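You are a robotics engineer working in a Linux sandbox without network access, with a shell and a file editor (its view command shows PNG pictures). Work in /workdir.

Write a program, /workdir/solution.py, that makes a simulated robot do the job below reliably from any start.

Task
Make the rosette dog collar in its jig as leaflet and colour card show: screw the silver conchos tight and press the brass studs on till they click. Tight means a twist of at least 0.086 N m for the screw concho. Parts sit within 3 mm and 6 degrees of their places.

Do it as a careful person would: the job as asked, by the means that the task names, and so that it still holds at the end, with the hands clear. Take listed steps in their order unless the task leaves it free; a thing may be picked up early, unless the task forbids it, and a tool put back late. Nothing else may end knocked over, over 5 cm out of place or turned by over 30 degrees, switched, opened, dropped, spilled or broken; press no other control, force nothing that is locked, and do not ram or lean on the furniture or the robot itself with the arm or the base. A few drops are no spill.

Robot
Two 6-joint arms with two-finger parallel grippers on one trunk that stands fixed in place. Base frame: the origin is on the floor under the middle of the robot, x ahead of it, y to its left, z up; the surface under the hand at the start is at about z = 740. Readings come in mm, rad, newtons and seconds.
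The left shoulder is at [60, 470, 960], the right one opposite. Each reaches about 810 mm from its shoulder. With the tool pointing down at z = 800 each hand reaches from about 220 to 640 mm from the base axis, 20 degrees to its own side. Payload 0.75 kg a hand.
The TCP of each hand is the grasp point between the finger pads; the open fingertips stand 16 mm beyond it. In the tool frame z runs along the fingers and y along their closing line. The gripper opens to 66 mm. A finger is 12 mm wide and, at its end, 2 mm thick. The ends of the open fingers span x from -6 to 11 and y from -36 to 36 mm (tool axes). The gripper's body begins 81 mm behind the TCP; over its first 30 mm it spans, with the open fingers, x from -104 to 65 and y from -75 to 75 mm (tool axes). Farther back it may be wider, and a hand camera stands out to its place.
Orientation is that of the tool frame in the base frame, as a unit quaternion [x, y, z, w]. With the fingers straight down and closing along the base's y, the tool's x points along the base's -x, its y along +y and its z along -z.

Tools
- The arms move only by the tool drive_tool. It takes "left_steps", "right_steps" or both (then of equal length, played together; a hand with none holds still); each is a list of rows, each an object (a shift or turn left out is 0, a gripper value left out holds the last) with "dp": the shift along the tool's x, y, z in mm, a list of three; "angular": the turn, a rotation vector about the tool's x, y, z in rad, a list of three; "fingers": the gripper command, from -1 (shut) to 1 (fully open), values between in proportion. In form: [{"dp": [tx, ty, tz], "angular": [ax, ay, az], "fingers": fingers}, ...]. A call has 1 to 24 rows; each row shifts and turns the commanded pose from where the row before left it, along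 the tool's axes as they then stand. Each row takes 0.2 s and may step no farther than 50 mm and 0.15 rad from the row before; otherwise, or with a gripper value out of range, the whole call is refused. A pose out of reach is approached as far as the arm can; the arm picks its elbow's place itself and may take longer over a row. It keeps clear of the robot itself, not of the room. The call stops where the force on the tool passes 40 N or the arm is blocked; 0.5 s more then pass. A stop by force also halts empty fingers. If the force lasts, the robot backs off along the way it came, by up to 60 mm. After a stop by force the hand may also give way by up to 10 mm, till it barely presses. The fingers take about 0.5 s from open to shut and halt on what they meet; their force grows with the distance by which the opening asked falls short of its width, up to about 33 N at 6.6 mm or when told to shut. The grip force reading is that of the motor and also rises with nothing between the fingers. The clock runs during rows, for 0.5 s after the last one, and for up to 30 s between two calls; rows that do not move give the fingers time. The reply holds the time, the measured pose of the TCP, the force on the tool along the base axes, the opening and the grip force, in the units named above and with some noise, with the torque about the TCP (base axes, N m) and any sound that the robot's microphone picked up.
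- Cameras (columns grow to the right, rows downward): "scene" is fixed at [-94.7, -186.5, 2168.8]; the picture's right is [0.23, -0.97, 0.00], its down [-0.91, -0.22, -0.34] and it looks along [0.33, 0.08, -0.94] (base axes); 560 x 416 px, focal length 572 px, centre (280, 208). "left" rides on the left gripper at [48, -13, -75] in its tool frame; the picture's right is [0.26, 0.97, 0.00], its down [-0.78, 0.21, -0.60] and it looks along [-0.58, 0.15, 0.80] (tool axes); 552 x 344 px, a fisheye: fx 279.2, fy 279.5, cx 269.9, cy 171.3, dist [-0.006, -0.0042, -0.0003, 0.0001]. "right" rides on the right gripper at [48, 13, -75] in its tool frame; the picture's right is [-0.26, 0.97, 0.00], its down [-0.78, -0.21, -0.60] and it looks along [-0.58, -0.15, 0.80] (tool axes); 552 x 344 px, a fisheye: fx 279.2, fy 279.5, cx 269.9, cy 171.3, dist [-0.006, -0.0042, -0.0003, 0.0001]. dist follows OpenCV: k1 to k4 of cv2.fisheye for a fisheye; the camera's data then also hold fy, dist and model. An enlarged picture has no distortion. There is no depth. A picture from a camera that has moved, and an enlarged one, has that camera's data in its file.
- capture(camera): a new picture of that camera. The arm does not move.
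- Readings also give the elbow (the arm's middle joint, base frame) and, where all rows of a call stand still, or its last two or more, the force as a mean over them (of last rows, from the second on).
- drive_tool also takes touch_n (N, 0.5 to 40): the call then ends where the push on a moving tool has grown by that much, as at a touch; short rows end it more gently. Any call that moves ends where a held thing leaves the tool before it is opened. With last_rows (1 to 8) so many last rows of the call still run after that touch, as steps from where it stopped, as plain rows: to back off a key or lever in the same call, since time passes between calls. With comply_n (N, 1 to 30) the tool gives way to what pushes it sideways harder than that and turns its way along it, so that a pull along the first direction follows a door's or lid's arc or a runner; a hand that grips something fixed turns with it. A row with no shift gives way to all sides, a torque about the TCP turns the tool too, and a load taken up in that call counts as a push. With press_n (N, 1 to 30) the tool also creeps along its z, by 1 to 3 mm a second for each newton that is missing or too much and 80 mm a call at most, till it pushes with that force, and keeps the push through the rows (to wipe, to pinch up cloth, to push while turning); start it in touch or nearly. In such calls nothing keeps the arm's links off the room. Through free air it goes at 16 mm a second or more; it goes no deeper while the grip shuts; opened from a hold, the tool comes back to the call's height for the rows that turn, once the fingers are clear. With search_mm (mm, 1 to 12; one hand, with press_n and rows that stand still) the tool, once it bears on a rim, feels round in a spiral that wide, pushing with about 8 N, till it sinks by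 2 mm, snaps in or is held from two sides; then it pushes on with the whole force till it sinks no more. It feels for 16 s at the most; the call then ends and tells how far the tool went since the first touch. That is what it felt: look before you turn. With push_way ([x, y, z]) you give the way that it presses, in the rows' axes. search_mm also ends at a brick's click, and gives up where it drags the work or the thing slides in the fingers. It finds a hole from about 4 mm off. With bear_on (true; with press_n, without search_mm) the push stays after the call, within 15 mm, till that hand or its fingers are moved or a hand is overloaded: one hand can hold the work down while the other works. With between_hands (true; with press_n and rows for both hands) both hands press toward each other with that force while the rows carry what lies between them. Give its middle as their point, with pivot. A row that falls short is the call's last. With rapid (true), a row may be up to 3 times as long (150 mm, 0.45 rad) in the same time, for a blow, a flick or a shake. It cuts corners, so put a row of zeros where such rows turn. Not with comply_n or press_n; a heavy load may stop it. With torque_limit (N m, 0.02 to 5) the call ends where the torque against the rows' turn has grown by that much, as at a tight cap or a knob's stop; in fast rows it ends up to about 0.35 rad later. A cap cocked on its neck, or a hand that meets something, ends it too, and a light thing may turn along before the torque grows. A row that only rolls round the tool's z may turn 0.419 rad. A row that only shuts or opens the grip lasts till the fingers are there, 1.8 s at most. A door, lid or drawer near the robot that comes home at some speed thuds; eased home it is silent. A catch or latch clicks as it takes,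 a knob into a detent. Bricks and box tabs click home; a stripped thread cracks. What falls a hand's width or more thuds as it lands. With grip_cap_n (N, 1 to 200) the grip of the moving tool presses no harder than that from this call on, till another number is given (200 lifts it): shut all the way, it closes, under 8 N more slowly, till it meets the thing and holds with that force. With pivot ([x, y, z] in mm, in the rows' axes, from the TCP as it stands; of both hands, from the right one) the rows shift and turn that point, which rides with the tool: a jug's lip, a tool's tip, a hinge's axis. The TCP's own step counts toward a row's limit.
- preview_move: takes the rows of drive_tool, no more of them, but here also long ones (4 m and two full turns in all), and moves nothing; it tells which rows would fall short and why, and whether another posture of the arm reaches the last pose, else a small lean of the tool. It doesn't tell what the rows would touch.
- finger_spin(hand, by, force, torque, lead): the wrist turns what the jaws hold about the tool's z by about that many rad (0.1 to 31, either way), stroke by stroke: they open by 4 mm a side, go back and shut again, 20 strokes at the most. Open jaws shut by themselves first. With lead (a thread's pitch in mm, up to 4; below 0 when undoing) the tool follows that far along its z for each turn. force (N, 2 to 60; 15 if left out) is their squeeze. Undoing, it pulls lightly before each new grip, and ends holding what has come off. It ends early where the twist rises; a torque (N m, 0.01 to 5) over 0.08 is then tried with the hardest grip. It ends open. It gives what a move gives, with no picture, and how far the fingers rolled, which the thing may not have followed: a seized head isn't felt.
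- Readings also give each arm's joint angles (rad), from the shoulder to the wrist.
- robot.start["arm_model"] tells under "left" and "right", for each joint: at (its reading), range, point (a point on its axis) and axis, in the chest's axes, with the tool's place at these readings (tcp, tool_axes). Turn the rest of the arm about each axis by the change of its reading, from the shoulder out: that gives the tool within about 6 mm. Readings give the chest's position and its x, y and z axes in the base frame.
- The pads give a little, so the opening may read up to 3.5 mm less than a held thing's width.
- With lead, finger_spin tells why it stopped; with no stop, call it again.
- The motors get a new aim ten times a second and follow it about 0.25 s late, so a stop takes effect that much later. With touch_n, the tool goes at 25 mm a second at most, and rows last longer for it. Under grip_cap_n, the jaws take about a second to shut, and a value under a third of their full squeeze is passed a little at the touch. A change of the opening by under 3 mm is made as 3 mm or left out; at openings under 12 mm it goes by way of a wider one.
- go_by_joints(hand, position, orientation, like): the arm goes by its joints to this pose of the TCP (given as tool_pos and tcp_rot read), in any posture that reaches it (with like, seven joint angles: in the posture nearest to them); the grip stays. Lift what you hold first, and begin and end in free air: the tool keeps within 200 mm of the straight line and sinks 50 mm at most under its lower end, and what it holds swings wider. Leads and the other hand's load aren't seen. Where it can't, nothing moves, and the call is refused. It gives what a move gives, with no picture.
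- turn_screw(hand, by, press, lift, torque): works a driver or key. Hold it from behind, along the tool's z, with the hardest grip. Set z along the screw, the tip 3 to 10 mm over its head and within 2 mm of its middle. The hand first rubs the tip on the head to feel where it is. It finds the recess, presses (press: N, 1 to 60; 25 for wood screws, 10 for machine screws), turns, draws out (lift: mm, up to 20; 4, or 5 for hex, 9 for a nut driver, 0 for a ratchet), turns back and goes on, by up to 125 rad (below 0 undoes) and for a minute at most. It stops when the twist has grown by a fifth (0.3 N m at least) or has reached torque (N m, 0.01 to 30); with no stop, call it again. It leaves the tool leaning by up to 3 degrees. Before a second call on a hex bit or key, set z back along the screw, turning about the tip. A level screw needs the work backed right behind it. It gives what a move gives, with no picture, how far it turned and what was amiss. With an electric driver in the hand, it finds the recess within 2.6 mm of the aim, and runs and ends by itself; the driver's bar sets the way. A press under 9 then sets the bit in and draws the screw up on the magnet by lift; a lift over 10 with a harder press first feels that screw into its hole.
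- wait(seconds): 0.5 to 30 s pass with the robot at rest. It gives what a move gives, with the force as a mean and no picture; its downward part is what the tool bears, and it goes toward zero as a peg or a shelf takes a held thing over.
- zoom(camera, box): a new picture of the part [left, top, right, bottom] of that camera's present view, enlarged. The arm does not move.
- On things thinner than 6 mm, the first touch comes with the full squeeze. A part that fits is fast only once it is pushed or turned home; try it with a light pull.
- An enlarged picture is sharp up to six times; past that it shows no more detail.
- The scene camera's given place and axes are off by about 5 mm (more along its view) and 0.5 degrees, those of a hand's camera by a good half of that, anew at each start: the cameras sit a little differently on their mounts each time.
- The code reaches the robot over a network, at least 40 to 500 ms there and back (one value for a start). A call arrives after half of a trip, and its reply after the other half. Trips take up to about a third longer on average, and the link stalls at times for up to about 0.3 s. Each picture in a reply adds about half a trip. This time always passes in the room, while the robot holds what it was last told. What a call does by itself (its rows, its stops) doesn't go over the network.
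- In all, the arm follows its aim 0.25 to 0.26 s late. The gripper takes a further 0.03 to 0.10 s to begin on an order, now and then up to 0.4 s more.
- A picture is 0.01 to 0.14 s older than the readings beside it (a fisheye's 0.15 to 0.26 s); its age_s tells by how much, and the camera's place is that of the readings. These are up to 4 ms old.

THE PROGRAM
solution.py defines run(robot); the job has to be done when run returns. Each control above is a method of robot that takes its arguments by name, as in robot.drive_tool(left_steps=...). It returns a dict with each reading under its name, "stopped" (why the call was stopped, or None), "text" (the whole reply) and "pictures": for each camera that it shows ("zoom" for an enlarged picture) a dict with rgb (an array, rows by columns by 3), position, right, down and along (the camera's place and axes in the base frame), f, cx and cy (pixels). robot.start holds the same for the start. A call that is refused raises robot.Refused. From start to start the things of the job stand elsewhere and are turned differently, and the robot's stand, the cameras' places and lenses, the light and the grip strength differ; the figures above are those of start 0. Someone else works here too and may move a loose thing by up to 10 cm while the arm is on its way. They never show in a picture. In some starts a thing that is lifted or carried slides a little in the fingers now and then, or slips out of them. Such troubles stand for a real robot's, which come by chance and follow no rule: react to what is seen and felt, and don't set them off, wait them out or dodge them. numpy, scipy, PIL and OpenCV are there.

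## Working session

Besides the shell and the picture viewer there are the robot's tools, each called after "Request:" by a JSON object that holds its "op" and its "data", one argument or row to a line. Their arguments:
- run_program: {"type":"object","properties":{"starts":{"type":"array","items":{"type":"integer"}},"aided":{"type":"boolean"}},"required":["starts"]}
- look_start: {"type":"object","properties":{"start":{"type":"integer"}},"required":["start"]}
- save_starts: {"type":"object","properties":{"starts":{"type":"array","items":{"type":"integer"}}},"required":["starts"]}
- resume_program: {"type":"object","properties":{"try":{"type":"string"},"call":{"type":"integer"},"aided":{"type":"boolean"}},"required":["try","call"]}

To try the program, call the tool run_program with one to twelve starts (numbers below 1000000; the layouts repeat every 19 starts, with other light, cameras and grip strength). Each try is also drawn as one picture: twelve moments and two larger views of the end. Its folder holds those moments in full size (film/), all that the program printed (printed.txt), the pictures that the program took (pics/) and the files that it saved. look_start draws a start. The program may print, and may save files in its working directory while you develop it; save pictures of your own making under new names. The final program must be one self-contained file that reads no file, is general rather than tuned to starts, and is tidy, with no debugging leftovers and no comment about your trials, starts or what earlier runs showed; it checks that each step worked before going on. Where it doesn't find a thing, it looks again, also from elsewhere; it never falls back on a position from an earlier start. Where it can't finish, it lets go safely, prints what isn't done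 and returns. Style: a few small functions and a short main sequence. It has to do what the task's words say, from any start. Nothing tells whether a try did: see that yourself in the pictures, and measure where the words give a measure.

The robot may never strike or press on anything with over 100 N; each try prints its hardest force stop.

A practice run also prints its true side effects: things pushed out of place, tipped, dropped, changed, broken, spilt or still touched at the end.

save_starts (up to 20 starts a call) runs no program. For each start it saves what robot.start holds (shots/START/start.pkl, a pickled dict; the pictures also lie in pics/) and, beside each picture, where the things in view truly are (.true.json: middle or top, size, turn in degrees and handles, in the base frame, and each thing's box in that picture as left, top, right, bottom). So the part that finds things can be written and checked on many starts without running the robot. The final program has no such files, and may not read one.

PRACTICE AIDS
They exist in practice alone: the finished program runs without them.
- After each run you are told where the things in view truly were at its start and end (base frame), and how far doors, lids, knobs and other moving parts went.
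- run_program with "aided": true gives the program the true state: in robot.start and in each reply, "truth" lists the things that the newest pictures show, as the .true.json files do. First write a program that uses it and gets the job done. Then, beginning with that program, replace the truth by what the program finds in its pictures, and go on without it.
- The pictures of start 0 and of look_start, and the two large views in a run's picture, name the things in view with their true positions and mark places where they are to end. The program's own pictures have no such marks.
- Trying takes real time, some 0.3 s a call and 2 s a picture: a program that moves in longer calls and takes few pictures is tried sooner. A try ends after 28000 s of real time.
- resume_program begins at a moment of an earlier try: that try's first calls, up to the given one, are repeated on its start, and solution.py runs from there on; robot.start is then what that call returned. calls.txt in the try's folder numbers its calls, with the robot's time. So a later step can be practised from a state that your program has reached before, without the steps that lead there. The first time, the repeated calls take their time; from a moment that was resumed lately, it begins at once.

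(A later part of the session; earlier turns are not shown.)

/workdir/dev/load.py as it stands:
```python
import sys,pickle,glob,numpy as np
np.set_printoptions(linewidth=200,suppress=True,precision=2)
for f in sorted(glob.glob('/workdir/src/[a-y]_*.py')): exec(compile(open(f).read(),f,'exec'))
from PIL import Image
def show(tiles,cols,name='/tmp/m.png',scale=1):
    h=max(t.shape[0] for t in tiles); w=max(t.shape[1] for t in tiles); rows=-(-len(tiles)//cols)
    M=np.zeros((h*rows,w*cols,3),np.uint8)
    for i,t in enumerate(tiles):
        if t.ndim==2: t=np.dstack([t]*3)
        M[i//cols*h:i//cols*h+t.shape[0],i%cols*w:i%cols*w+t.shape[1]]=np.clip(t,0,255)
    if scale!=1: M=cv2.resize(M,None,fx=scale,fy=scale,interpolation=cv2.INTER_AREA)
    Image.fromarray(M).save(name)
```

```bash
cd /workdir; cat src/h_carry.py src/i_fit.py src/z_main.py; cat dev/hook.py
```

```text
# ---------------------------------------------------------------- carrying round parts
def grip_point(part):
    """Fingertips go a little under a rosette, and stay a little over the foot of the other parts."""
    return part.place + (-1.0 if part.flat else 2.5) * UP


def ways_at(bench, arm, part):
    """An arm's postures for holding a part where it is."""
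    return postures(arm, grip_point(part), bench.heights(part.place), 2 * part.kind.radius + 11)


def pair_ways(part, takes, puts):
    """The best postures for taking a part and putting it down level, as (cost, take, put); petals end along the strap."""
    def cost(take, put):
        skew = (part.yaw + put.heading - take.heading) / PETAL if part.flat and part.yaw is not None else 0
        return take.cost + put.cost + 0.12 * np.abs(take.q - put.q)[3:].sum() + 4 * abs(skew - round(skew))

    pairs = [(cost(take, put), take, put) for take in takes for put in puts if take.lean == put.lean]
    return min(pairs, key=lambda pair: pair[0], default=None)


def choose_ways(bench, arm, part, puts):
    pair = pair_ways(part, ways_at(bench, arm, part), puts)
    require(pair, f'the {part.name} part is out of reach')
    return pair[1:]


def look_at(bench, arm, part, way):
    """See from above whether a part is still where it was, and what lies round it."""
    bench.use(arm)
    approach(arm, np.r_[part.place[:2], CLEAR + 8], way.axes, bench.heights(), 66)
    view = arm.look()
    bench.parts.remove(part)
    bench.recent = part.place
    bench.scan([view], part.place[:2], (130, 130))
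    near = [other for other in bench.parts if other.name == part.name and norm((other.place - part.place)[:2]) < 25]
    require(near, f'the {part.name} part is not where it was')
    part = near[0]
    if part.flat:
        part.place += (view.eye - part.place) * ((TABLE + PINS) / 2 - part.place[2]) / (view.eye[2] - part.place[2])
    if part.sight(view, 4, 13 if part.flat else 0.1) < 0.35:
        bench.parts.remove(part)
        raise Trouble(f'what lies there is no {part.name} part')
    return part


class Hold:
    """A part in a hand. As a context, it lays the part on the table when something goes wrong."""

    def __init__(self, bench, arm, part, way):
        """Come down on the part, measuring it on the way, and grip it."""
        self.bench, self.arm, self.part, self.way, size = bench, arm, part, way, 2 * part.kind.radius
        approach(arm, part.place + (part.kind.height + 6) * UP, way.axes, bench.heights(), size + 11)
        view = arm.zoom(part.place + 4 * UP, size / 2 + 7)
        require(part.sight(view, 4.5, 7 if part.flat else 3) > 0.6, f'the {part.name} part has moved')
        arm.settle(grip_point(part) + 3 * UP, way.axes, 1.0)
        arm.lower(grip_point(part), way.axes)
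        require(-4 < arm.grip(0) - size < 2, f'the {part.name} part is not in the fingers')
        bench.parts.remove(part)
        self.note()
        self.offset[1] = 0

    def __enter__(self):
        return self

    def __exit__(self, failure, *_):
        if failure and self.arm.width < 2 * self.part.kind.radius + 4 and self.arm.grip(0) > 3:
            rise(self.arm)
            self.lay_down(*free_spot(self.bench, self.arm, self.part, [self.way]))

    def note(self):
        tip, axes = self.arm.true_pose()
        self.offset, self.skew = axes.T @ (self.part.place - tip), self.part.yaw - heading_of(axes)

    def reckon(self):
        """Bring the part's place and yaw up to date with the hand's."""
        tip, axes = self.arm.true_pose()
        self.part.place, self.part.yaw = tip + axes @ self.offset, self.skew + heading_of(axes)
        return self.part

    def sight(self):
        """Measure anew how the part sits in the fingers."""
        part = self.reckon()
        clarity = part.sight(self.arm.zoom(part.place + 4 * UP, part.kind.radius + 7), 3.5, 3)
        require(clarity > 0.3 and abs(self.arm.width + 1 - 2 * part.kind.radius) < 3, f'the {part.name} part has slipped')
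        self.note()

    def pose(self, foot, way):
        return foot - way.axes @ self.offset, way.axes

    def hover(self, foot, way, gap=2.5):
        """Carry the part to above a place, see how it sits and come to rest just over the place."""
        approach(self.arm, *self.pose(np.r_[foot[:2], HOVER], way), self.bench.heights())
        self.arm.glide(*self.pose(foot + (gap + 4.5) * UP, way))
        self.sight()
        self.arm.settle(*self.pose(foot + gap * UP, way))

    def let_go(self):
        self.arm.bear(0)
        self.arm.grip(2 * self.part.kind.radius + 9)
        return self.reckon()

    def lay_down(self, spot, way):
        approach(self.arm, *self.pose(spot + 6 * UP, way), self.bench.heights())
        self.arm.lower(*self.pose(spot - 3 * UP, way))
        self.let_go().place[2] = TABLE
        self.bench.parts.append(self.part)


def free_spot(bench, arm, part, takes, serves=lambda laid: True):
    """A clear place between the arms where a part may be laid, and the posture for that."""
    room = 2 * ndimage.distance_transform_edt(bench.bare & (bench.heights(part.place) <= TABLE))
    spots = grid((bench.jig[0] - 130, 0), (80, 260), 10, TABLE).reshape(-1, 3)
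    reach = np.max([norm((spots - other.chain.shoulder)[:, :2]) for other in bench.arms], 0)
    costs = np.maximum(reach, 580) + 10 * np.maximum(0, part.kind.radius + 28 - cell_values(room, spots))
    for spot in spots[np.argsort(costs)[:150:3]]:
        laid = Part(part.name, spot)
        pair = pair_ways(laid, takes, ways_at(bench, arm, laid))
        if pair and serves(laid):
            return spot, pair[2]
    raise Trouble('there is no room to lay a part down')


def bring_near(bench, name, puts):
    """A part and an arm that can both take it and put it; if need be, it is first laid where that can be done."""
    plan = lambda arm, part: pair_ways(part, ways_at(bench, arm, part), puts[arm]) if puts[arm] else None
    for _ in range(3):
        choices = list(itertools.product(bench.arms, bench.find(name)))
        plans = [(pair, arm, part) for arm, part in choices if (pair := plan(arm, part))]
        if plans:
            pair, arm, part = min(plans, key=lambda choice: choice[0][0] - choice[2].score)
            return look_at(bench, arm, part, pair[1]), arm
        plans = [(ways[0], arm, part) for arm, part in choices if (ways := ways_at(bench, arm, part))]
        require(plans, f'no hand reaches a {name} part')
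        way, arm, part = min(plans, key=lambda choice: choice[0].cost - choice[2].score)
        part = look_at(bench, arm, part, way)
        spot, put = free_spot(bench, arm, part, ways_at(bench, arm, part), lambda laid: any(plan(a, laid) for a in bench.arms))
        with Hold(bench, arm, part, choose_ways(bench, arm, part, [put])[0]) as hold:
            hold.lay_down(spot, put)
    raise Trouble(f'no hand can bring a {name} part to its post')


def view_post(bench, arm, index, way):
    """An enlarged picture from straight above a post, and the post's top as far as the leather round it tells it."""
    top = bench.post(index)
    aside = way.axes @ (arm.lens.mount + arm.camera_shift - TIP) * [1, 1, 0]
    tips = [np.r_[(top - share * aside)[:2], HOVER + 6] for share in (1, 0.6, 0.2)]
    bench.use(arm)
    approach(arm, max(tips, key=lambda tip: min(joint_room(arm.solve(tip, way.axes)), 0)), way.axes, bench.heights(), 52)
    view, foot = arm.zoom(top, 24), np.r_[top[:2], COLLAR + 4]
    if any((name, index) in bench.mounted for name in LARGE_COLOURS):
        rosette = Part(LARGE_COLOURS[LONG.index(index)], foot)
        shows, place = rosette.sight(view, 11, 4) > 0.25, rosette.place
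    else:
        clarity, place = find_band(view, foot)
        shows = clarity > 0.7
    require(shows, f'the leather does not show at post {index + 1}')
    return view, top + place - foot


def fetch(bench, name, index, puts):
    """Measure a post with the empty hand and take a part for it; puts lists each arm's postures there.

    Gives the hold, the post's top and the posture."""
    part, arm = bring_near(bench, name, puts)
    take, put = choose_ways(bench, arm, part, puts[arm])
    clarity, top = find_post(*view_post(bench, arm, index, put))
    require(clarity > 0.5, f'post {index + 1} does not show')
    part = look_at(bench, arm, part, take)
    alike = [way for way in puts[arm] if way.lean == put.lean and abs(way.heading - put.heading) < 0.11]
    take, put = choose_ways(bench, arm, part, alike)
    return Hold(bench, arm, part, take), top, put


def post_ways(bench, name, index):
    """Each arm's postures for putting a part on a post; for pressing on a stud, the elbow should be well bent."""
    part = Part(name, bench.post(index) - 4 * UP)
    puts = {arm: ways_at(bench, arm, part) for arm in bench.arms}
    require(any(puts.values()), f'no hand reaches post {index + 1}')
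    bend = min(1.0, max(way.q[2] for ways in puts.values() for way in ways) - 0.08) if name == 'stud' else 0
    return {arm: [way for way in ways if way.q[2] > bend] for arm, ways in puts.items()}


def easiest(puts):
    """The best arm and posture among each arm's postures."""
    return min(((arm, ways[0]) for arm, ways in puts.items() if ways), key=lambda choice: choice[1].cost)


def check_mounted(bench, view, name, index, foot, reach, depth):
    """Find a part on its post, near where its foot should be; where the post is bare, it no longer counts as mounted."""
    part = bench.mounted[name, index]
    seen = Part(name, foot)
    seen.sight(view, reach, depth)
    if seen.sight(view, 1, 1.5) > 0.45 and norm((seen.place - foot)[:2]) < reach:
        part.place, part.yaw = seen.place, seen.yaw
        return part
    if find_post(view, np.r_[foot[:2], POST_TOPS[index]])[0] > 0.5:
        del bench.mounted[name, index]
    raise Trouble(f'the {name} part does not show on post {index + 1}')


def view_mounted(bench, arm, name, index, way):
    """A part on its post as seen from straight above, and the post's top."""
    view, top = view_post(bench, arm, index, way)
    return check_mounted(bench, view, name, index, top - 2.5 * UP, 7, 4), top

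# ---------------------------------------------------------------- rosettes
def fit_rosette(bench, name, index, layer):
    """Thread a rosette on its post, with a petal along the strap as on the card; push it down if it hangs."""
    puts, drop = post_ways(bench, name, index), POST_TOPS[index] - LAYERS[layer]
    if (name, index) in bench.mounted:
        arm, way = easiest(puts)
        top = view_post(bench, arm, index, way)[1]
    else:
        hold, top, way = fetch(bench, name, index, puts)
        with hold:
            hold.hover(top, way)
            thread(hold.arm, *hold.pose(top, way), drop - 1.5, 4, 3)
        arm, bench.mounted[name, index] = hold.arm, hold.let_go()
    seat = top - drop * UP
    arm.glide(top + 12 * UP)
    rosette = check_mounted(bench, arm.zoom(seat, KINDS[name].radius + 7), name, index, seat + 3 * UP, 3.5, 8)
    if rosette.place[2] > seat[2] + 2:
        arm.glide(top + 4 * UP, opening=15)
        require(arm.lower(seat + 3 * UP, way.axes) < 4, f'the {name} rosette does not lie flat')


# ---------------------------------------------------------------- conchos
def best_stroke(bench, arm, index, leans, lengths):
    """An arm's best clockwise stroke on a concho, as (cost, its postures); lengths count steps of heading."""
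    tip, strokes = bench.post(index) - 1.5 * UP, []
    ways = {(way.lean, way.heading): way for way in postures(arm, tip, bench.heights(tip), 30, leans)}
    for lean, steps, first in itertools.product(leans, lengths, range(max(lengths), len(HEADINGS))):
        run = [ways.get((lean, HEADINGS[first - step])) for step in range(steps + 1)]
        if all(run) and np.abs(np.diff([way.q for way in run], axis=0)).max() < 0.2:
            strokes.append((max(way.cost for way in run) + 20 / steps, run))
    return min(strokes, key=lambda stroke: stroke[0], default=(np.inf, []))


def swing(arm, tip, way, opening, force=0):
    """Work the fingers, then turn the hand about the upright through its fingertips, bearing down meanwhile."""
    start, axes = arm.true_pose()
    sweep = wrapped(way.heading - heading_of(axes))
    shares = eased(int(max(abs(sweep) / 0.1, norm(tip - start) / 2)) + 2)
    path = [arm.solve(start + s * (tip - start), leaning(way.heading - (1 - s) * sweep, way.lean)) for s in shares]
    arm.follow(path, opening, [force] * (len(path) - 1) + [0] if force else None)


def has_caught(hold, way):
    """Whether a held concho has taken its thread: then it does not follow a turn backward, to a given posture."""
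    arm, part = hold.arm, hold.part
    swing(arm, arm.true_pose()[0], way, 0, 4)
    carried = hold.reckon().yaw
    require(part.sight(arm.zoom(part.place + 8 * UP, 16), 3, 2) > 0.3, 'the concho has slipped')
    hold.note()
    return abs(wrapped(part.yaw - carried, FLUTE)) > FLUTE / 5


def start_concho(bench, index):
    """Set a concho on its post, rubbing round till it takes the thread, and give it a first turn."""
    runs = {arm: best_stroke(bench, arm, index, LEANS, (6, 9))[1] for arm in bench.arms}
    hold, top, way = fetch(bench, 'concho', index, {arm: run[-1:] for arm, run in runs.items()})
    arm, tries = hold.arm, runs[hold.arm][::-3]
    with hold:
        hold.hover(top, way, 5.5)
        for radius, here, back in zip((0, 1.2, 2.2), tries, tries[1:]):
            if radius:
                arm.rub(hold.pose(top, here)[0], radius, 3)
            arm.lower(*hold.pose(top - 2 * UP, here))
            if has_caught(hold, back):
                break
        else:
            raise Trouble(f'the concho does not take the thread of post {index + 1}')
    bench.mounted['concho', index] = hold.part
    swing(arm, arm.true_pose()[0], way, 0, 4)
    hold.let_go()


def crooked_rosette(view, index, top):
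    """The lower one of the rosettes under a concho that have crept out of line with the strap, if there is one."""
    for colours, layer in zip((LARGE_COLOURS, SMALL_COLOURS), LAYERS):
        rosette = Part(colours[LONG.index(index)], top + (layer - POST_TOPS[index]) * UP)
        clarity, rosette.place, rosette.yaw = find_petals(view, rosette.kind.outline, rosette.place)
        if clarity > 0.35 and abs(rosette.yaw) > np.radians(3.3):
            return rosette


def straighten(arm, rosette, first, last, shift):
    """Take a rosette by its edge and turn it back into line, within the concho's stroke."""
    sweep, opening, tip = first.heading - last.heading, 2 * rosette.kind.radius + 8, rosette.place + 1.3 * UP
    angle = min(abs(rosette.yaw), sweep)
    ends = [(tip, first), (tip + shift * angle / sweep, first._replace(heading=first.heading - angle))]
    (start, here), (end, there) = ends if rosette.yaw > 0 else ends[::-1]
    arm.grip(opening)
    arm.settle(start + 4 * UP, leaning(here.heading, here.lean), 1.0)
    arm.lower(start, leaning(here.heading, here.lean))
    swing(arm, arm.true_pose()[0] + end - start, there, 0, 0.5)
    arm.glide(tip + 12 * UP, first.axes, opening=opening)


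def check_collar(bench, arm, concho, index, way):
    """Where a concho is no longer where this posture first saw it, drag the collar back into its groove by it."""
    pull = (bench.homes.setdefault((index, arm.side, way.heading, way.lean), concho.place) - concho.place) * [1, 1, 0]
    if norm(pull * [0.75, 1, 0]) > 2.6:
        arm.settle(grip_point(concho), way.axes, 1.0)
        swing(arm, arm.true_pose()[0] + pull + unit(pull), way, 0, 4)
        raise Trouble('the collar had shifted in the jig')


def tighten(bench, arm, index, first, last):
    """Screw a concho down stroke by stroke, till it is seen to stand still under more twist than is asked for.

    The rosettes under it are kept in line for as long as they are loose."""
    end = view_mounted(bench, arm, 'concho', index, last)[0].place
    concho, top = view_mounted(bench, arm, 'concho', index, first)
    shift = end - concho.place      # the two postures have the concho at slightly different places
    tip, stuck = concho.place + 3 * UP, 0
    arm.grip(30)
    check_collar(bench, arm, concho, index, first)
    for _ in range(int(12 * 2 * np.pi / (first.heading - last.heading))):
        tip[2], yaw = min(tip[2], concho.place[2] + 3), concho.yaw
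        if norm(arm.true_pose()[0] - tip) > 1.8:
            arm.settle(tip, first.axes, 1.0)
        swing(arm, np.r_[tip[:2], arm.true_pose()[0][2]] + shift, last, 0, 4)
        firm = 17 < arm.width < 20 and arm.squeeze * SLIP_LEVER > TIGHT
        swing(arm, tip, first, 30)
        view = arm.zoom(concho.place + 8 * UP, 21)
        check_mounted(bench, view, 'concho', index, concho.place, 4, 3)
        stuck = stuck + 1 if firm and abs(wrapped(concho.yaw - yaw, FLUTE)) < FLUTE / 5 else 0
        if stuck >= 3:
            return require(concho.place[2] < top[2] - 1.5, f'the concho on post {index + 1} jams before it is down')
        for _ in range(0 if stuck else 4):
            rosette = crooked_rosette(view, index, np.r_[concho.place[:2], top[2]])
            if not rosette:
                break
            straighten(arm, rosette, first, last, shift)
            view = arm.zoom(concho.place + 8 * UP, 21)
    raise Trouble(f'the concho on post {index + 1} does not get tight')


def fit_concho(bench, index):
    """Start a concho and tighten it.

    The strokes end halfway between two flutes, so that it shows whether the concho follows, and they are short,
    so that the fingers do not wander off it when they slip."""
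    if ('concho', index) not in bench.mounted:
        start_concho(bench, index)
    strokes = [(*best_stroke(bench, arm, index, (*LEANS, np.radians(46)), (4, 11)), arm) for arm in bench.arms]
    _, run, arm = min(strokes, key=lambda stroke: stroke[0])
    require(run, f'no hand can turn a concho on post {index + 1}')
    tighten(bench, arm, index, run[0], run[-1])


# ---------------------------------------------------------------- studs
def press(arm, most):
    """Bear down ever harder, till there is a click or the fingers slide."""
    start = arm.true_pose()[0]
    for force in range(6, most + 1, 4):
        if not arm.clicked and norm(arm.true_pose()[0] - start) < 2:
            arm.bear(force)
    arm.bear(0)


def set_stud(bench, index, puts):
    """Fetch a stud, lower it over its post and press it on as it is held."""
    hold, top, way = fetch(bench, 'stud', index, puts)
    with hold:
        hold.hover(top, way)
        thread(hold.arm, *hold.pose(top, way), 6, 2, 0.8)
    bench.mounted['stud', index] = hold.part
    press(hold.arm, 18)
    hold.let_go()


def push_dome(bench, index, puts):
    """Press on a stud that sits loose on its post, with the nearly shut fingers just past the top of its dome."""
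    arm, way = easiest(puts)
    stud = view_mounted(bench, arm, 'stud', index, way)[0]
    aim = spot = stud.place + stud.kind.height * UP + rz(way.heading) @ [1.5, 0, 0]
    arm.grip(5)
    for _ in range(4):
        arm.settle(aim + 3 * UP, way.axes)
        arm.lower(aim - 3 * UP, way.axes)
        miss = (arm.true_pose()[0] - spot) * [1, 1, 0]
        if norm(miss) < 1.1:
            break
        aim = aim - 0.6 * miss
    press(arm, 22)


def fit_stud(bench, index):
    clicked, puts = lambda: any(arm.clicked for arm in bench.arms), post_ways(bench, 'stud', index)
    if ('stud', index) not in bench.mounted:
        for arm in bench.arms:
            arm.clicked = False
        set_stud(bench, index, puts)
    if not clicked():
        push_dome(bench, index, puts)
    require(clicked(), f'the stud on post {index + 1} does not click')

# ---------------------------------------------------------------- the job
STEPS = ([('face strap', lay_strap, ())]
         + [(f'large {name} rosette', fit_rosette, (name, index, 0)) for name, index in zip(LARGE_COLOURS, LONG)]
         + [(f'small {name} rosette', fit_rosette, (name, index, 1)) for name, index in zip(SMALL_COLOURS, LONG)]
         + [(f'concho on post {index + 1}', fit_concho, (index,)) for index in LONG]
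         + [(f'stud on post {index + 1}', fit_stud, (index,)) for index in range(len(POSTS)) if index not in LONG])


def attempt(bench, title, step, arguments, tries=8):
    """Do a step, afresh after each trouble; tells whether it is done."""
    for _ in range(tries):
        try:
            step(bench, *arguments)
            return True
        except (Trouble, bench.refused, ValueError) as trouble:
            print(f'{title}: {trouble}')
            bench.stand_clear()
    return False


def run(robot):
    bench = Bench(robot)
    left = [('survey of the bench', Bench.learn, ())] + STEPS
    while left and attempt(bench, *left[0]):
        left.pop(0)
    attempt(bench, 'clearing the hands', Bench.park_all, ())
    print('Not done: ' + ', '.join(title for title, *_ in left) if left else 'The collar is done.')

import pickle, time, builtins
np.set_printoptions(linewidth=200,suppress=True,precision=2)
LOG=[]; TAG=['']; TRUTH=[None]; CALLS=[0]; QUIET=[0]; NOW=[0]; _T=open('trace.txt','w')
def tr(*a): builtins.print(f'#{CALLS[0]}',*a,file=_T,flush=True)
def print(*a): tr('***',*a); builtins.print(f'#{CALLS[0]}',*a)
_View=View.__init__
def _init(s,picture,arm):
    _View(s,picture,arm); pic=dict(picture); pic['rgb']=cv2.imencode('.jpg',picture['rgb'],[cv2.IMWRITE_JPEG_QUALITY,95,cv2.IMWRITE_JPEG_SAMPLING_FACTOR,cv2.IMWRITE_JPEG_SAMPLING_FACTOR_444])[1]
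    LOG.append(('pic',arm.side,dict(picture=pic,q=s.q,width=s.width,errors=arm.errors.copy(),shift=arm.camera_shift.copy(),tint=arm.table_tint,tag=TAG[0],truth=TRUTH[0],call=CALLS[0])))
View.__init__=_init
_play=Arm.play
def _pl(s,aims,*a,**k):
    try: _play(s,aims,*a,**k)
    finally: LOG.append(('play',s.side,dict(aim=s.aim.copy(),q=s.q.copy(),tip=s.true_pose()[0],force=s.reply[s.side+'_force'],torque=s.reply[s.side+'_wrist_torque'],call=CALLS[0],tag=TAG[0],width=s.width,squeeze=s.squeeze,errors=s.errors,bias=s.drift.copy())))
Arm.play=_pl
_fp=find_post
def find_post(view,guess):
    r=_fp(view,guess); tr('post',r[1],'d',r[1]-guess,'c %.2f'%r[0]); LOG.append(('round',CALLS[0],guess,rings((0.95,0),(2.1,-1.5)),0,r)); return r
_sight=Part.sight
def _si(s,view,*a):
    g=s.place; c=_sight(s,view,*a)
    tr('sight',s.name,'fish' if view.fisheye else 'zoom',s.place,'d',s.place-g,'yaw %.1f c %.2f'%(np.degrees(s.yaw),c)); LOG.append(('round',CALLS[0],g,flutes() if s.name=='concho' and not view.fisheye else s.kind.outline,s.yaw,(c,s.place))); return c
Part.sight=_si
def _long(f):
    def g(view,o,m,ax,*a,**k):
        r=f(view,o,m,ax,*a,**k); tr('long','strap' if o is STRAP else 'jig',r[0],'d',r[0]-m,np.degrees(rotvec(r[1]@ax.T)),'c %.2f'%r[2]); return r
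    return g
find_long=_long(find_long)
_settle=Arm.settle
def _se(s,place,axes,*a,**k):
    c=CALLS[0]
    try: _settle(s,place,axes,*a,**k)
    finally: p,R=s.true_pose(); tr('settle',s.side,CALLS[0]-c,'calls',p-place,'%.1f deg q2 %.2f'%(np.degrees(norm(rotvec(R@axes.T))),s.q[2]))
Arm.settle=_se
_lower=Arm.lower
def _de(s,place,axes):
    p0=s.true_pose()[0]; c=CALLS[0]; r=_lower(s,place,axes); tr('lower by %.1f in %d'%(p0[2]-place[2],CALLS[0]-c),s.true_pose()[0]-place); return r
Arm.lower=_de
_rub=Arm.rub
def _ru(s,m,r,f): _rub(s,m,r,f); tr('RUB',r,s.true_pose()[0]-m)
Arm.rub=_ru
_thread=thread
def thread(arm,tip,*a):
    try: _thread(arm,tip,*a)
    finally: tr('thread end',arm.true_pose()[0]-tip)
_vp=view_post
def view_post(b,arm,i,way):
    v,t=_vp(b,arm,i,way); tag=TAG[0]; TAG[0]='rails%d'%i; arm.look(); TAG[0]=tag; tr('level',i,arm.side,'h %.0f l %.0f'%(np.degrees(way.heading),np.degrees(way.lean)),t-b.post(i)); return v,t
_hc=has_caught
def has_caught(h,r): c=_hc(h,r); tr('caught',c); return c
_fpe=find_petals
def find_petals(v,o,g):
    r=_fpe(v,o,g); tr('petals',len(o[0]),r[1]-g,'yaw %.1f c %.2f'%(np.degrees(r[2]),r[0])); return r
_st=straighten
def straighten(a,r,*k): tr('STRAIGHTEN',r.name,'%.1f'%np.degrees(r.yaw)); _st(a,r,*k)
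_bear=Arm.bear
def _be(s,f):
    _bear(s,f)
    if f: tr('bear',f,s.true_pose()[0],s.reply[s.side+'_force'])
Arm.bear=_be
_ld=Hold.lay_down
def _l(s,spot,way): tr('LAY DOWN',s.part.name,spot); _ld(s,spot,way)
Hold.lay_down=_l
class Spy:
    def __init__(s,r): s.r=r; s.start=r.start; s.Refused=r.Refused; TRUTH[0]=r.start.get('truth')
    def __getattr__(s,n):
        def f(**k):
            r=getattr(s.r,n)(**k); CALLS[0]+=1; NOW[0]=r.get('t',NOW[0])
            if r.get('truth'): TRUTH[0]=r['truth']
            if n not in('capture','zoom'):
                ex=[l[:200] for l in r['text'].split('\n') if not l.startswith(('t:','left','right','chest','stop','head'))or 'reach' in l or 'short' in l]
                if r['stopped'] or ex: tr('!!',(r['stopped'] or '')[:150],ex)
            return r
        return f
def save(): pickle.dump(LOG,open('log.pkl','wb'))
def truth(name,near=None):
    T=[t for t in TRUTH[0] or [] if name in t['name']]
    if near is None: return T
    t=min(T,key=lambda t:norm(np.array(t['centre'][:2])-near[:2])); return t['centre'],t['yaw'],t['tilt']
def checkpoint(B,name=None):
    pk=lambda p:(p.name,p.place,p.score,p.yaw)
    st=dict(calls=CALLS[0],name=name,bench={k:v for k,v in vars(B).items() if k not in('arms','parts','mounted','views','refused')},parts=[pk(p) for p in B.parts],mounted={k:pk(p) for k,p in B.mounted.items()},
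            arms=[{k:v for k,v in vars(a).items() if k not in('robot','chain','lens')}|dict(chain_=vars(a.chain),lens_={k:v for k,v in vars(a.lens).items() if k!='arm'}) for a in B.arms])
    import gzip; pickle.dump(st,gzip.open(f'state{CALLS[0]}.pkl','wb',1))
def restore(robot,path):
    import gzip; st=pickle.load(gzip.open(path,'rb')); CALLS[0]=st['calls']; B=Bench.__new__(Bench); B.homes={}; vars(B).update(st['bench']); B.arms=[]; B.views=[]; B.refused=robot.Refused
    def mk(d): p=Part(*d[:3]); p.yaw=d[3]; return p
    B.parts=[mk(d) for d in st['parts']]; B.mounted={k:mk(d) for k,d in st['mounted'].items()}
    for d in st['arms']:
        a=Arm.__new__(Arm); a.chain=Chain.__new__(Chain); vars(a.chain).update(d.pop('chain_')); a.lens=View.__new__(View); vars(a.lens).update(d.pop('lens_')); a.lens.arm=a; a.barred=[]; vars(a).update(d); a.robot=robot; B.arms.append(a)
    return B,st['name']
_attempt=attempt
def attempt(bench,title,*a):
    TAG[0]=title; tr('=====',title,'t %.0f cpu %.0f'%(NOW[0],time.process_time())); checkpoint(bench,title)
    try: return _attempt(bench,title,*a)
    finally: save()
def resume(robot,path,only=None):
    B,name=restore(robot,path); left=STEPS[[s[0] for s in STEPS].index(name):][:only]
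    while left and attempt(B,*left[0]): left.pop(0)
    B.park_all()
_run=run
def run(robot):
    robot=Spy(robot)
    try: globals().get('main',_run)(robot)
    finally: save(); print('t %.0f cpu %.0f'%(NOW[0],time.process_time()))
```

```bash
cd /workdir; ls runs/052_start60 | head -30; grep -n "=====" runs/052_start60/trace.txt; awk '/===== stud on post 1/,0' runs/052_start60/trace.txt | cut -c1-170 | head -150
```

```text
calls.txt
film
film.png
log.pkl
pics
printed.txt
solution.py
state0.pkl
state125.pkl
state1312.pkl
state1348.pkl
state1386.pkl
state1422.pkl
state1461.pkl
state1497.pkl
state1533.pkl
state161.pkl
state228.pkl
state262.pkl
state300.pkl
state356.pkl
state54.pkl
state623.pkl
state90.pkl
state971.pkl
trace.txt
1:#0 ===== survey of the bench t 0 cpu 0
2:#54 ===== face strap t 156 cpu 36
17:#90 ===== large teal rosette t 248 cpu 44
31:#125 ===== large red rosette t 315 cpu 49
45:#161 ===== large purple rosette t 382 cpu 55
65:#228 ===== small yellow rosette t 514 cpu 64
80:#262 ===== small white rosette t 582 cpu 71
95:#300 ===== small orange rosette t 656 cpu 77
116:#356 ===== concho on post 3 t 766 cpu 87
409:#623 ===== concho on post 5 t 1362 cpu 184
747:#971 ===== concho on post 7 t 2115 cpu 288
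1082:#1312 ===== stud on post 1 t 2824 cpu 391
1097:#1348 ===== stud on post 2 t 2897 cpu 396
1113:#1386 ===== stud on post 4 t 2957 cpu 401
1127:#1422 ===== stud on post 6 t 3032 cpu 406
1142:#1461 ===== stud on post 8 t 3102 cpu 411
1157:#1497 ===== stud on post 9 t 3165 cpu 415
1171:#1533 ===== clearing the hands t 3228 cpu 419
#1312 ===== stud on post 1 t 2824 cpu 391
#1318 sight stud fish [380.05 -45.69 739.86] d [-0.16  0.14 -0.14] yaw 0.0 c 0.95
#1322 level 0 left h -87 l 35 [ 0.94 -0.01 -1.5 ]
#1322 post [531.49 122.39 762.9 ] d [ 0.16 -0.66  0.  ] c 0.84
#1324 sight stud fish [380.18 -45.81 739.85] d [ 0.13 -0.11 -0.15] yaw 0.0 c 0.95
#1327 sight stud zoom [379.66 -45.15 739.95] d [-0.52  0.66  0.1 ] yaw 0.0 c 0.98
#1328 settle left 1 calls [0.2  0.05 1.23] 0.2 deg q2 1.32
#1330 lower by 4.2 in 2 [-0.1  -0.05 -1.04]
#1336 sight stud zoom [531.23 122.46 770.39] d [-0.56  0.54 -0.11] yaw 0.0 c 0.57
#1338 settle left 2 calls [-0.74 -0.26  0.85] 0.3 deg q2 1.29
#1343 lower by 9.3 in 5 [ 1.01 -0.6   3.06]
#1343 thread end [ 1.01 -0.6  -2.94]
#1344 bear 6 [533.11 121.53 761.31] [-0.9, 0.9, 12.4]
#1345 !!  ['heard: snap']
#1345 bear 10 [532.45 121.88 760.55] [2.9, -1.8, 12.5]
#1348 ===== stud on post 2 t 2897 cpu 396
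#1351 sight stud fish [546.45 244.52 739.88] d [ 0.73  0.02 -0.12] yaw 0.0 c 0.94
#1355 level 1 left h -84 l 35 [ 1.15 -0.01 -1.5 ]
#1355 post [531.61  95.16 762.9 ] d [ 0.07 -0.88  0.  ] c 0.89
#1357 sight stud fish [546.92 244.79 739.86] d [ 0.47  0.27 -0.14] yaw 0.0 c 0.94
#1360 sight stud zoom [546.01 245.12 739.02] d [-0.91  0.33 -0.85] yaw 0.0 c 0.98
#1362 settle left 2 calls [-1.07 -0.2   0.55] 0.2 deg q2 1.63
#1363 lower by 3.6 in 1 [-1.56 -0.95  0.11]
#1369 sight stud zoom [531.85  95.9  772.45] d [-0.47  0.27  0.29] yaw 0.0 c 0.57
#1374 settle left 5 calls [-1.17  0.13  1.16] 0.1 deg q2 1.24
#1380 lower by 9.7 in 6 [ 0.54 -0.78  3.72]
#1380 thread end [ 0.54 -0.78 -2.28]
#1381 bear 6 [532.54  93.59 762.81] [0.0, -0.2, 10.5]
#1382 bear 10 [532.39  93.67 762.45] [10.1, -4.7, 14.4]
#1383 !!  ['heard: snap']
#1383 bear 14 [531.97  94.34 761.44] [3.5, -4.0, 15.0]
#1386 ===== stud on post 4 t 2957 cpu 401
#1392 sight stud fish [ 422.   -280.17  739.88] d [-0.13  0.29 -0.12] yaw 0.0 c 0.94
#1397 level 3 right h 30 l 35 [-0.6  -0.05 -2.4 ]
#1397 post [529.5  12.2 762. ] d [-0.29 -1.3   0.  ] c 0.83
#1400 sight stud fish [ 421.67 -280.24  739.87] d [-0.34 -0.07 -0.13] yaw 0.0 c 0.94
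#1403 sight stud zoom [ 421.86 -280.22  736.62] d [ 0.2   0.02 -3.25] yaw 0.0 c 0.98
#1404 settle right 1 calls [ 0.12 -0.65 -0.37] 0.2 deg q2 1.77
#1405 lower by 2.6 in 1 [-0.1  -0.8   0.72]
#1411 sight stud zoom [528.92  11.37 763.1 ] d [ 0.36  0.5  -2.27] yaw 0.0 c 0.40
#1413 settle right 2 calls [-0.94  0.13  0.2 ] 0.2 deg q2 1.02
#1418 lower by 8.7 in 5 [0.72 0.75 2.76]
#1418 thread end [ 0.72  0.75 -3.24]
#1419 !!  ['heard: snap']
#1419 bear 6 [529.6   12.41 762.68] [5.9, 9.7, 10.2]
#1422 ===== stud on post 6 t 3032 cpu 406
#1427 sight stud fish [ 391.54 -220.6   739.85] d [ 0.78 -0.43 -0.15] yaw 0.0 c 0.95
#1431 level 5 right h 81 l 35 [ 0.65  0.   -1.5 ]
#1431 post [530.49 -69.84 762.9 ] d [-0.54  1.61  0.  ] c 0.88
#1434 sight stud fish [ 391.27 -220.99  739.88] d [-0.27 -0.39 -0.12] yaw 0.0 c 0.95
#1437 sight stud zoom [ 390.63 -220.86  737.26] d [-0.64  0.13 -2.62] yaw 0.0 c 0.98
#1438 settle right 1 calls [0.67 0.65 0.48] 0.3 deg q2 1.76
#1441 lower by 3.5 in 3 [ 0.78 -0.12  0.7 ]
#1447 sight stud zoom [530.37 -69.3  769.46] d [ 0.16  0.03 -0.73] yaw 0.0 c 0.40
#1451 settle right 4 calls [-0.58 -0.41 -0.1 ] 0.1 deg q2 1.22
#1456 lower by 8.4 in 5 [0.77 0.72 1.31]
#1456 thread end [ 0.77  0.72 -4.69]
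#1457 bear 6 [530.84 -69.57 762.2 ] [-0.6, 0.4, 11.1]
#1458 !!  ['heard: snap']
#1458 bear 10 [530.19 -69.68 761.01] [11.1, 7.2, 13.3]
#1461 ===== stud on post 8 t 3102 cpu 411
#1466 sight stud fish [ 462.62 -316.12  739.88] d [-0.17 -0.52 -0.12] yaw 0.0 c 0.94
#1470 level 7 right h -27 l 35 [-0.11 -0.04 -2.1 ]
#1470 post [ 529.35 -151.31  762.3 ] d [-0.92  2.69  0.  ] c 0.87
#1473 sight stud fish [ 462.89 -316.3   739.91] d [ 0.27 -0.19 -0.09] yaw 0.0 c 0.94
#1476 sight stud zoom [ 462.36 -315.97  736.58] d [-0.52  0.33 -3.33] yaw 0.0 c 0.98
#1477 settle right 1 calls [ 0.79 -0.34  0.41] 0.2 deg q2 1.77
#1478 lower by 3.4 in 1 [1.26 0.92 0.61]
#1484 sight stud zoom [ 529.12 -151.26  770.27] d [-0.21  0.04 -0.45] yaw 0.0 c 0.38
#1485 settle right 1 calls [ 0.27 -0.18  0.2 ] 0.1 deg q2 1.29
#1492 lower by 8.7 in 7 [0.63 0.23 2.05]
#1492 thread end [ 0.63  0.23 -3.95]
#1493 bear 6 [ 529.72 -150.81  761.12] [6.3, 7.4, 11.7]
#1494 !!  ['heard: snap']
#1494 bear 10 [ 529.14 -150.91  760.12] [-2.3, -3.8, 13.1]
#1497 ===== stud on post 9 t 3165 cpu 415
#1501 sight stud fish [ 367.03 -332.24  739.87] d [ 0.49 -0.39 -0.13] yaw 0.0 c 0.94
#1505 level 8 right h 96 l 35 [ 2.56  0.   -3.  ]
#1505 post [ 532.1  -178.99  761.4 ] d [-0.85  1.96  0.  ] c 0.81
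#1507 sight stud fish [ 366.93 -332.43  739.85] d [-0.09 -0.18 -0.15] yaw 0.0 c 0.94
#1510 sight stud zoom [ 366.27 -332.56  737.06] d [-0.67 -0.13 -2.79] yaw 0.0 c 0.97
#1513 settle right 3 calls [0.76 0.49 0.37] 0.4 deg q2 2.03
#1515 lower by 3.4 in 2 [1.06 0.52 0.7 ]
#1521 sight stud zoom [ 531.83 -179.92  767.09] d [ 0.51  0.1  -1.74] yaw 0.0 c 0.39
#1523 settle right 2 calls [ 0.23 -0.13  1.72] 0.2 deg q2 1.32
#1529 lower by 10.2 in 6 [-0.03  0.45  1.72]
#1529 thread end [-0.03  0.45 -4.28]
#1530 !!  ['heard: snap']
#1530 bear 6 [ 530.72 -179.24  760.04] [-4.2, -0.5, 10.8]
#1533 ===== clearing the hands t 3228 cpu 419
#1536 *** The collar is done.
#1536 *** t 3239 cpu 419
```

```bash
cd /workdir; cat dev/t57.py; cat dev/t55.py; cat dev/ov.py
```

```text
import re,glob,numpy as np,collections
np.set_printoptions(linewidth=200,suppress=True,precision=1)
D=collections.defaultdict(list); C=collections.defaultdict(list)
vec=lambda s:np.array(s.split(),float)
for d in sorted(glob.glob('/workdir/runs/04[569]_*')+glob.glob('/workdir/runs/05[2-9]_*')+glob.glob('/workdir/runs/0[6-9]*')):
    prev=''
    for l in open(d+'/trace.txt'):
        w=l.split()
        if len(w)<3: continue
        k=None
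        if w[1]=='level': k='level'; v=vec(re.findall(r'\[(.*?)\]',l)[0])
        elif w[1] in('post','long','sight'):
            k=' '.join(w[1:2] if w[1]=='post' else w[1:3] if w[1]=='long' else [w[1],w[2] if w[2] in('concho','stud') else 'rosette',w[3]]); v=vec(re.findall(r'\[(.*?)\]',l)[1]); C[k].append(float(w[-1]))
        if k: D[k].append((v,d[-11:]+w[0]))
for k,a in D.items():
    V=np.array([x[0] for x in a]); print(k,len(a),'max',*['%.1f(%s)'%(V[np.abs(V[:,i]).argmax(),i],a[np.abs(V[:,i]).argmax()][1]) for i in range(3)],'sd',V.std(0),'c',np.percentile(C[k],[0,1,5,50]).round(2).tolist() if C[k] else '')
exec(open('/workdir/dev/ov.py').read().split("if __name__")[0])
import time
for run in sys.argv[1:]:
    n=0; worst=0; t=0; lo=1
    for v in views(run):
        if v.fisheye or not v.fits: continue
        g,o,yaw,(c,p)=v.fits[0]
        if len(o[0])!=204 or abs(g[2]-760)>1e-6 or norm(o[0][0][:2])<15: continue
        for d in ((0,0,0),(0,5,0)) if run[-2:]!='58' else ((0,0,0),):
            r=Part('teal',g+d); t0=time.time(); c1=r.sight(v,11,4); c2=r.sight(v,1.5,3); t+=time.time()-t0; n+=1
            e=r.place-p; lo=min(lo,c2)
            if norm(e*[1,1,.5])>0.5: print(run,v.call,d,'was %.2f'%c,p-g,'now %.2f %.2f'%(c1,c2),e)
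    print(run,n,'views','%.2f s'%(t/n),'lowest %.2f'%lo)
# python3 dev/ov.py run calls|tag=..|post [size] : pictures with the fitted outlines drawn
exec(open('/workdir/dev/load.py').read())
class Fake:
    def __init__(s,start): s.start=start
def views(run):
    L=pickle.load(open(f'/workdir/runs/{run}/log.pkl','rb')); i=int(run.split('start')[1]); st=pickle.load(open(f'/workdir/shots/{i%19}/start.pkl','rb'))
    out=[]
    for l in L:
        if l[0]=='pic':
            a=Arm(Fake(st),l[1]); d=l[2]; d['picture']['rgb']=d['picture']['rgb'] if d['picture']['rgb'].ndim==3 else cv2.imdecode(d['picture']['rgb'],1); a.q=d['q']; a.width=d['width']; a.errors=d['errors']; a.camera_shift=d['shift']; a.table_tint=d.get('tint'); v=View(d['picture'],a); v.tag=d['tag']; v.call=d['call']; v.fits=[]; v.truth=d['truth']; out.append(v)
        if l[0]=='round': out[-1].fits.append(l[2:])
    return out
def draw(v,size=400):
    im=v.rgb.copy()
    for g,o,yaw,(c,p) in v.fits:
        for u in v.project(p+o[0][::2]@rz(yaw or 0).T): cv2.circle(im,tuple(int(round(k)) for k in u),1 if not v.fisheye else 0,(0,255,0),-1)
    im=cv2.resize(im,None,fx=size/552,fy=size/552,interpolation=cv2.INTER_AREA)
    cv2.putText(im,f'{v.call} {v.tag} '+' '.join('%.2f'%f[3][0] for f in v.fits),(4,14),0,.5,(255,255,255),1); return im
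if __name__=='__main__':
    tiles=[]; size=int(sys.argv[3]) if len(sys.argv)>3 else 400
    for run in sys.argv[1].split(','):
        for v in views(run):
            w=sys.argv[2]
            if (w=='post' and any(len(f[1][0])==144 and f[1][0][0,0]<1 for f in v.fits)) or (w.startswith('tag=') and v.tag in w[4:].split(',')) or str(v.call) in w.split(','): tiles.append(draw(v,size))
    print(len(tiles)); n=1640//size; show(tiles[:n*n],n)
```

```bash
cd /workdir; for s in 64 71 68; do echo "--- $s"; grep -n '\*\*\*' runs/052_start$s/trace.txt | cut -c1-120; done; for s in 64 71; do n=$(grep -n 'does not click' runs/052_start$s/trace.txt | head -1 | cut -d: -f1); sed -n "$((n-26)),$((n+34))p" runs/052_start$s/trace.txt | cut -c1-130; echo; done
```

```text
--- 64
1136:#1468 *** stud on post 8: the stud on post 8 does not click
1175:#1561 *** The collar is done.
1176:#1561 *** t 3118 cpu 419
--- 71
1181:#1519 *** stud on post 9: the stud on post 9 does not click
1191:#1548 *** stud on post 9: the stud on post 9 does not click
1204:#1579 *** The collar is done.
1205:#1579 *** t 3306 cpu 424
--- 68
1059:#1263 *** stud on post 8: the part does not find its post
1091:#1340 *** The collar is done.
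1092:#1340 *** t 2903 cpu 409
#1404 level 7 right h 78 l 35 [-0.49 -0.02 -2.1 ]
#1404 post [ 533.02 -153.15  762.3 ] d [ 0.8  -0.73  0.  ] c 0.72
#1406 sight stud fish [333.8   71.36 739.85] d [ 0.09 -0.06 -0.15] yaw 0.0 c 0.94
#1409 sight stud zoom [333.34  71.69 739.44] d [-0.46  0.33 -0.41] yaw 0.0 c 0.98
#1410 settle right 1 calls [ 0.77  0.03 -0.19] 0.3 deg q2 1.28
#1411 lower by 2.8 in 1 [-0.35  0.42  0.11]
#1417 sight stud zoom [ 534.08 -153.05  770.61] d [ 0.77 -0.3   0.29] yaw 0.0 c 0.48
#1419 settle right 2 calls [ 0.12  0.25 -0.32] 0.3 deg q2 1.46
#1424 lower by 8.2 in 5 [0.92 0.35 3.23]
#1424 thread end [ 0.92  0.35 -2.77]
#1425 bear 6 [ 533.2  -151.95  761.61] [8.5, 3.1, 9.2]
#1426 bear 10 [ 532.73 -152.06  761.36] [8.0, 4.1, 11.9]
#1427 bear 14 [ 532.44 -153.    759.91] [11.8, 5.2, 12.0]
#1435 level 7 right h 90 l 35 [ 0.41 -0.01 -1.8 ]
#1435 sight stud zoom [ 533.73 -153.38  760.36] d [ 0.62 -0.96  0.26] yaw 0.0 c 0.91
#1435 sight stud zoom [ 533.73 -153.38  760.36] d [0. 0. 0.] yaw 0.0 c 0.91
#1438 settle right 2 calls [0.53 0.64 0.55] 0.3 deg q2 1.32
#1443 lower by 6.5 in 5 [-1.07  2.03  1.96]
#1447 settle right 4 calls [ 0.52  0.61 -0.29] 0.2 deg q2 1.31
#1453 lower by 5.7 in 6 [-0.9   2.73  2.04]
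#1454 settle right 1 calls [ 0.08  0.07 -0.13] 0.1 deg q2 1.32
#1458 lower by 5.9 in 4 [0.86 0.85 2.96]
#1459 settle right 1 calls [-0.36 -0.35  0.26] 0.1 deg q2 1.32
#1465 lower by 6.3 in 6 [0.45 1.44 2.36]
#1466 bear 6 [ 533.52 -150.89  771.45] [-3.1, -0.2, 8.9]
#1467 bear 10 [ 529.65 -147.45  768.63] [-1.4, 3.0, 10.8]
#1468 *** stud on post 8: the stud on post 8 does not click
#1475 level 7 right h 90 l 35 [ 0.21 -0.01 -1.5 ]
#1475 sight stud zoom [ 533.79 -154.25  760.46] d [ 0.87 -1.84  0.06] yaw 0.0 c 0.91
#1475 sight stud zoom [ 533.79 -154.25  760.46] d [0. 0. 0.] yaw 0.0 c 0.91
#1478 settle right 2 calls [0.47 0.26 0.37] 0.3 deg q2 1.32
#1482 lower by 6.4 in 4 [0.74 1.85 2.29]
#1483 settle right 1 calls [-0.11  0.43  0.11] 0.3 deg q2 1.32
#1487 lower by 6.1 in 4 [1.31 0.62 2.85]
#1488 !!  ['heard: snap']
#1488 bear 6 [ 534.5  -153.78  771.16] [0.1, -1.0, 8.5]
#1489 ===== stud on post 9 t 2997 cpu 414
#1494 sight stud fish [465.73  63.93 739.87] d [-0.35 -0.21 -0.13] yaw 0.0 c 0.94
#1498 level 8 right h -9 l 35 [-1.6  -0.01 -1.5 ]
#1498 post [ 532.01 -179.75  762.9 ] d [ 0.9  -0.34  0.  ] c 0.75
#1501 sight stud fish [465.74  63.84 739.85] d [ 0.   -0.09 -0.15] yaw 0.0 c 0.94
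#1504 sight stud zoom [465.32  63.75 739.65] d [-0.41 -0.09 -0.2 ] yaw 0.0 c 0.98
#1506 settle right 2 calls [-0.09  0.22 -0.4 ] 0.2 deg q2 0.96
#1507 lower by 2.6 in 1 [-0.11 -0.83 -0.5 ]
#1513 sight stud zoom [ 532.19 -181.71  770.08] d [ 0.84 -0.04  0.19] yaw 0.0 c 0.47
#1516 settle right 3 calls [-0.    0.08  0.01] 0.3 deg q2 1.57
#1522 lower by 8.5 in 6 [1.29 0.66 2.87]
#1522 thread end [ 1.29  0.66 -3.13]
#1523 bear 6 [ 533.58 -179.31  761.7 ] [4.6, 4.6, 11.0]
#1524 bear 10 [ 533.38 -179.47  761.34] [3.9, 3.3, 12.6]
#1525 bear 14 [ 532.38 -179.69  759.8 ] [7.7, 6.9, 15.5]
#1535 level 8 right h 93 l 35 [ 0.7 -0.  -1.5]
#1535 sight stud zoom [ 534.1  -180.33  760.26] d [ 0.69 -0.92 -0.14] yaw 0.0 c 0.92
#1535 sight stud zoom [ 534.1  -180.33  760.26] d [0. 0. 0.] yaw 0.0 c 0.92
#1537 settle right 1 calls [-0.33 -0.36 -0.34] 0.2 deg q2 1.34
#1543 lower by 5.7 in 6 [-1.11  3.07  0.61]
#1545 settle right 2 calls [-0.53 -0.04  0.22] 0.1 deg q2 1.34
#1549 lower by 6.2 in 4 [1.13 1.37 2.9 ]
#1550 settle right 1 calls [-0.41 -0.08 -0.36] 0.3 deg q2 1.35
#1554 lower by 5.6 in 4 [0.74 1.02 2.61]
#1555 bear 6 [ 534.12 -178.69  771.11] [9.0, 1.9, 11.3]

#1448 LAY DOWN stud [348.06  30.   740.  ]
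#1459 lower by 10.6 in 8 [ 0.32 -0.77  0.88]
#1467 sight stud fish [346.32  27.19 739.86] d [-0.52 -0.86 -0.14] yaw 0.0 c 0.94
#1471 level 8 right h 87 l 35 [-0.23  0.02 -3.  ]
#1471 post [ 538.4  -133.17  761.4 ] d [ 0.57 -1.43  0.  ] c 0.84
#1473 sight stud fish [346.27  27.52 739.85] d [-0.05  0.33 -0.15] yaw 0.0 c 0.94
#1476 sight stud zoom [346.41  27.48 737.54] d [ 0.14 -0.04 -2.31] yaw 0.0 c 0.98
#1477 settle right 1 calls [ 0.12 -0.07  0.58] 0.2 deg q2 1.43
#1479 lower by 3.6 in 2 [-0.96 -0.78 -0.41]
#1485 sight stud zoom [ 537.08 -134.48  768.26] d [-0.84 -1.37 -0.13] yaw 0.0 c 0.58
#1486 settle right 1 calls [-0.42 -0.14 -0.13] 0.2 deg q2 1.29
#1491 lower by 8.4 in 5 [0.48 0.29 3.46]
#1491 thread end [ 0.48  0.29 -2.54]
#1492 bear 6 [ 539.53 -133.49  758.98] [10.8, 3.6, 11.3]
#1493 bear 10 [ 539.12 -133.71  758.42] [9.7, 5.6, 11.8]
#1494 bear 14 [ 538.6  -133.58  757.69] [6.4, 3.3, 16.4]
#1502 level 8 right h 87 l 35 [-2.04  0.05 -6.  ]
#1502 sight stud zoom [ 536.27 -134.03  756.16] d [ 0.25 -2.32  0.26] yaw 0.0 c 0.92
#1502 sight stud zoom [ 536.27 -134.03  756.12] d [-0.   -0.   -0.04] yaw 0.0 c 0.92
#1505 settle right 2 calls [-0.37 -0.16  1.21] 0.3 deg q2 1.31
#1509 lower by 7.2 in 4 [0.6  0.94 5.62]
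#1512 settle right 3 calls [-0.71 -0.38  0.23] 0.2 deg q2 1.32
#1515 lower by 6.2 in 3 [1.1  0.16 5.76]
#1516 bear 6 [ 536.83 -133.26  770.52] [5.3, 2.4, 12.2]
#1517 bear 10 [ 536.81 -133.77  769.93] [4.3, -0.1, 14.7]
#1518 bear 14 [ 536.63 -134.77  769.37] [2.1, -0.4, 19.0]
#1519 *** stud on post 9: the stud on post 9 does not click
#1526 level 8 right h 87 l 35 [-0.26  0.04 -3.6 ]
#1526 sight stud zoom [ 538.48 -132.77  759.58] d [ 0.68 -1.05  1.28] yaw 0.0 c 0.92
#1526 sight stud zoom [ 538.48 -132.77  759.58] d [0. 0. 0.] yaw 0.0 c 0.92
#1530 settle right 3 calls [-0.4  -0.28  1.12] 0.3 deg q2 1.29
#1536 lower by 7.1 in 6 [-0.32  1.53  1.32]
#1540 settle right 4 calls [0.31 0.46 0.4 ] 0.3 deg q2 1.29
#1545 lower by 6.4 in 5 [-0.05  1.91  0.98]
#1546 bear 6 [ 538.05 -130.05  769.55] [-6.5, -2.0, 8.8]
#1547 bear 10 [ 535.02 -127.42  767.33] [6.2, 5.6, 9.3]
#1548 *** stud on post 9: the stud on post 9 does not click
#1556 level 8 right h 87 l 35 [-0.74  0.02 -3.3 ]
#1556 sight stud zoom [ 537.78 -134.45  759.71] d [ 0.47 -2.72  1.11] yaw 0.0 c 0.92
#1556 sight stud zoom [ 537.78 -134.45  759.78] d [-0.    0.    0.07] yaw 0.0 c 0.92
#1558 settle right 1 calls [ 0.48 -0.44  0.5 ] 0.3 deg q2 1.30
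#1563 lower by 6.5 in 5 [-0.04  1.49  1.1 ]
#1567 settle right 4 calls [-1.14  0.04  0.94] 0.2 deg q2 1.31
#1572 lower by 6.9 in 5 [0.36 1.05 1.19]
#1573 bear 6 [ 537.93 -132.8   769.77] [-6.3, -3.9, 10.5]
#1574 bear 10 [ 537.99 -132.18  769.57] [9.2, 4.7, 12.9]
#1575 !!  ['heard: snap']
#1575 bear 14 [ 537.82 -132.14  768.39] [4.0, 3.0, 16.2]
#1576 ===== clearing the hands t 3295 cpu 423
#1579 *** The collar is done.
#1579 *** t 3306 cpu 424
```

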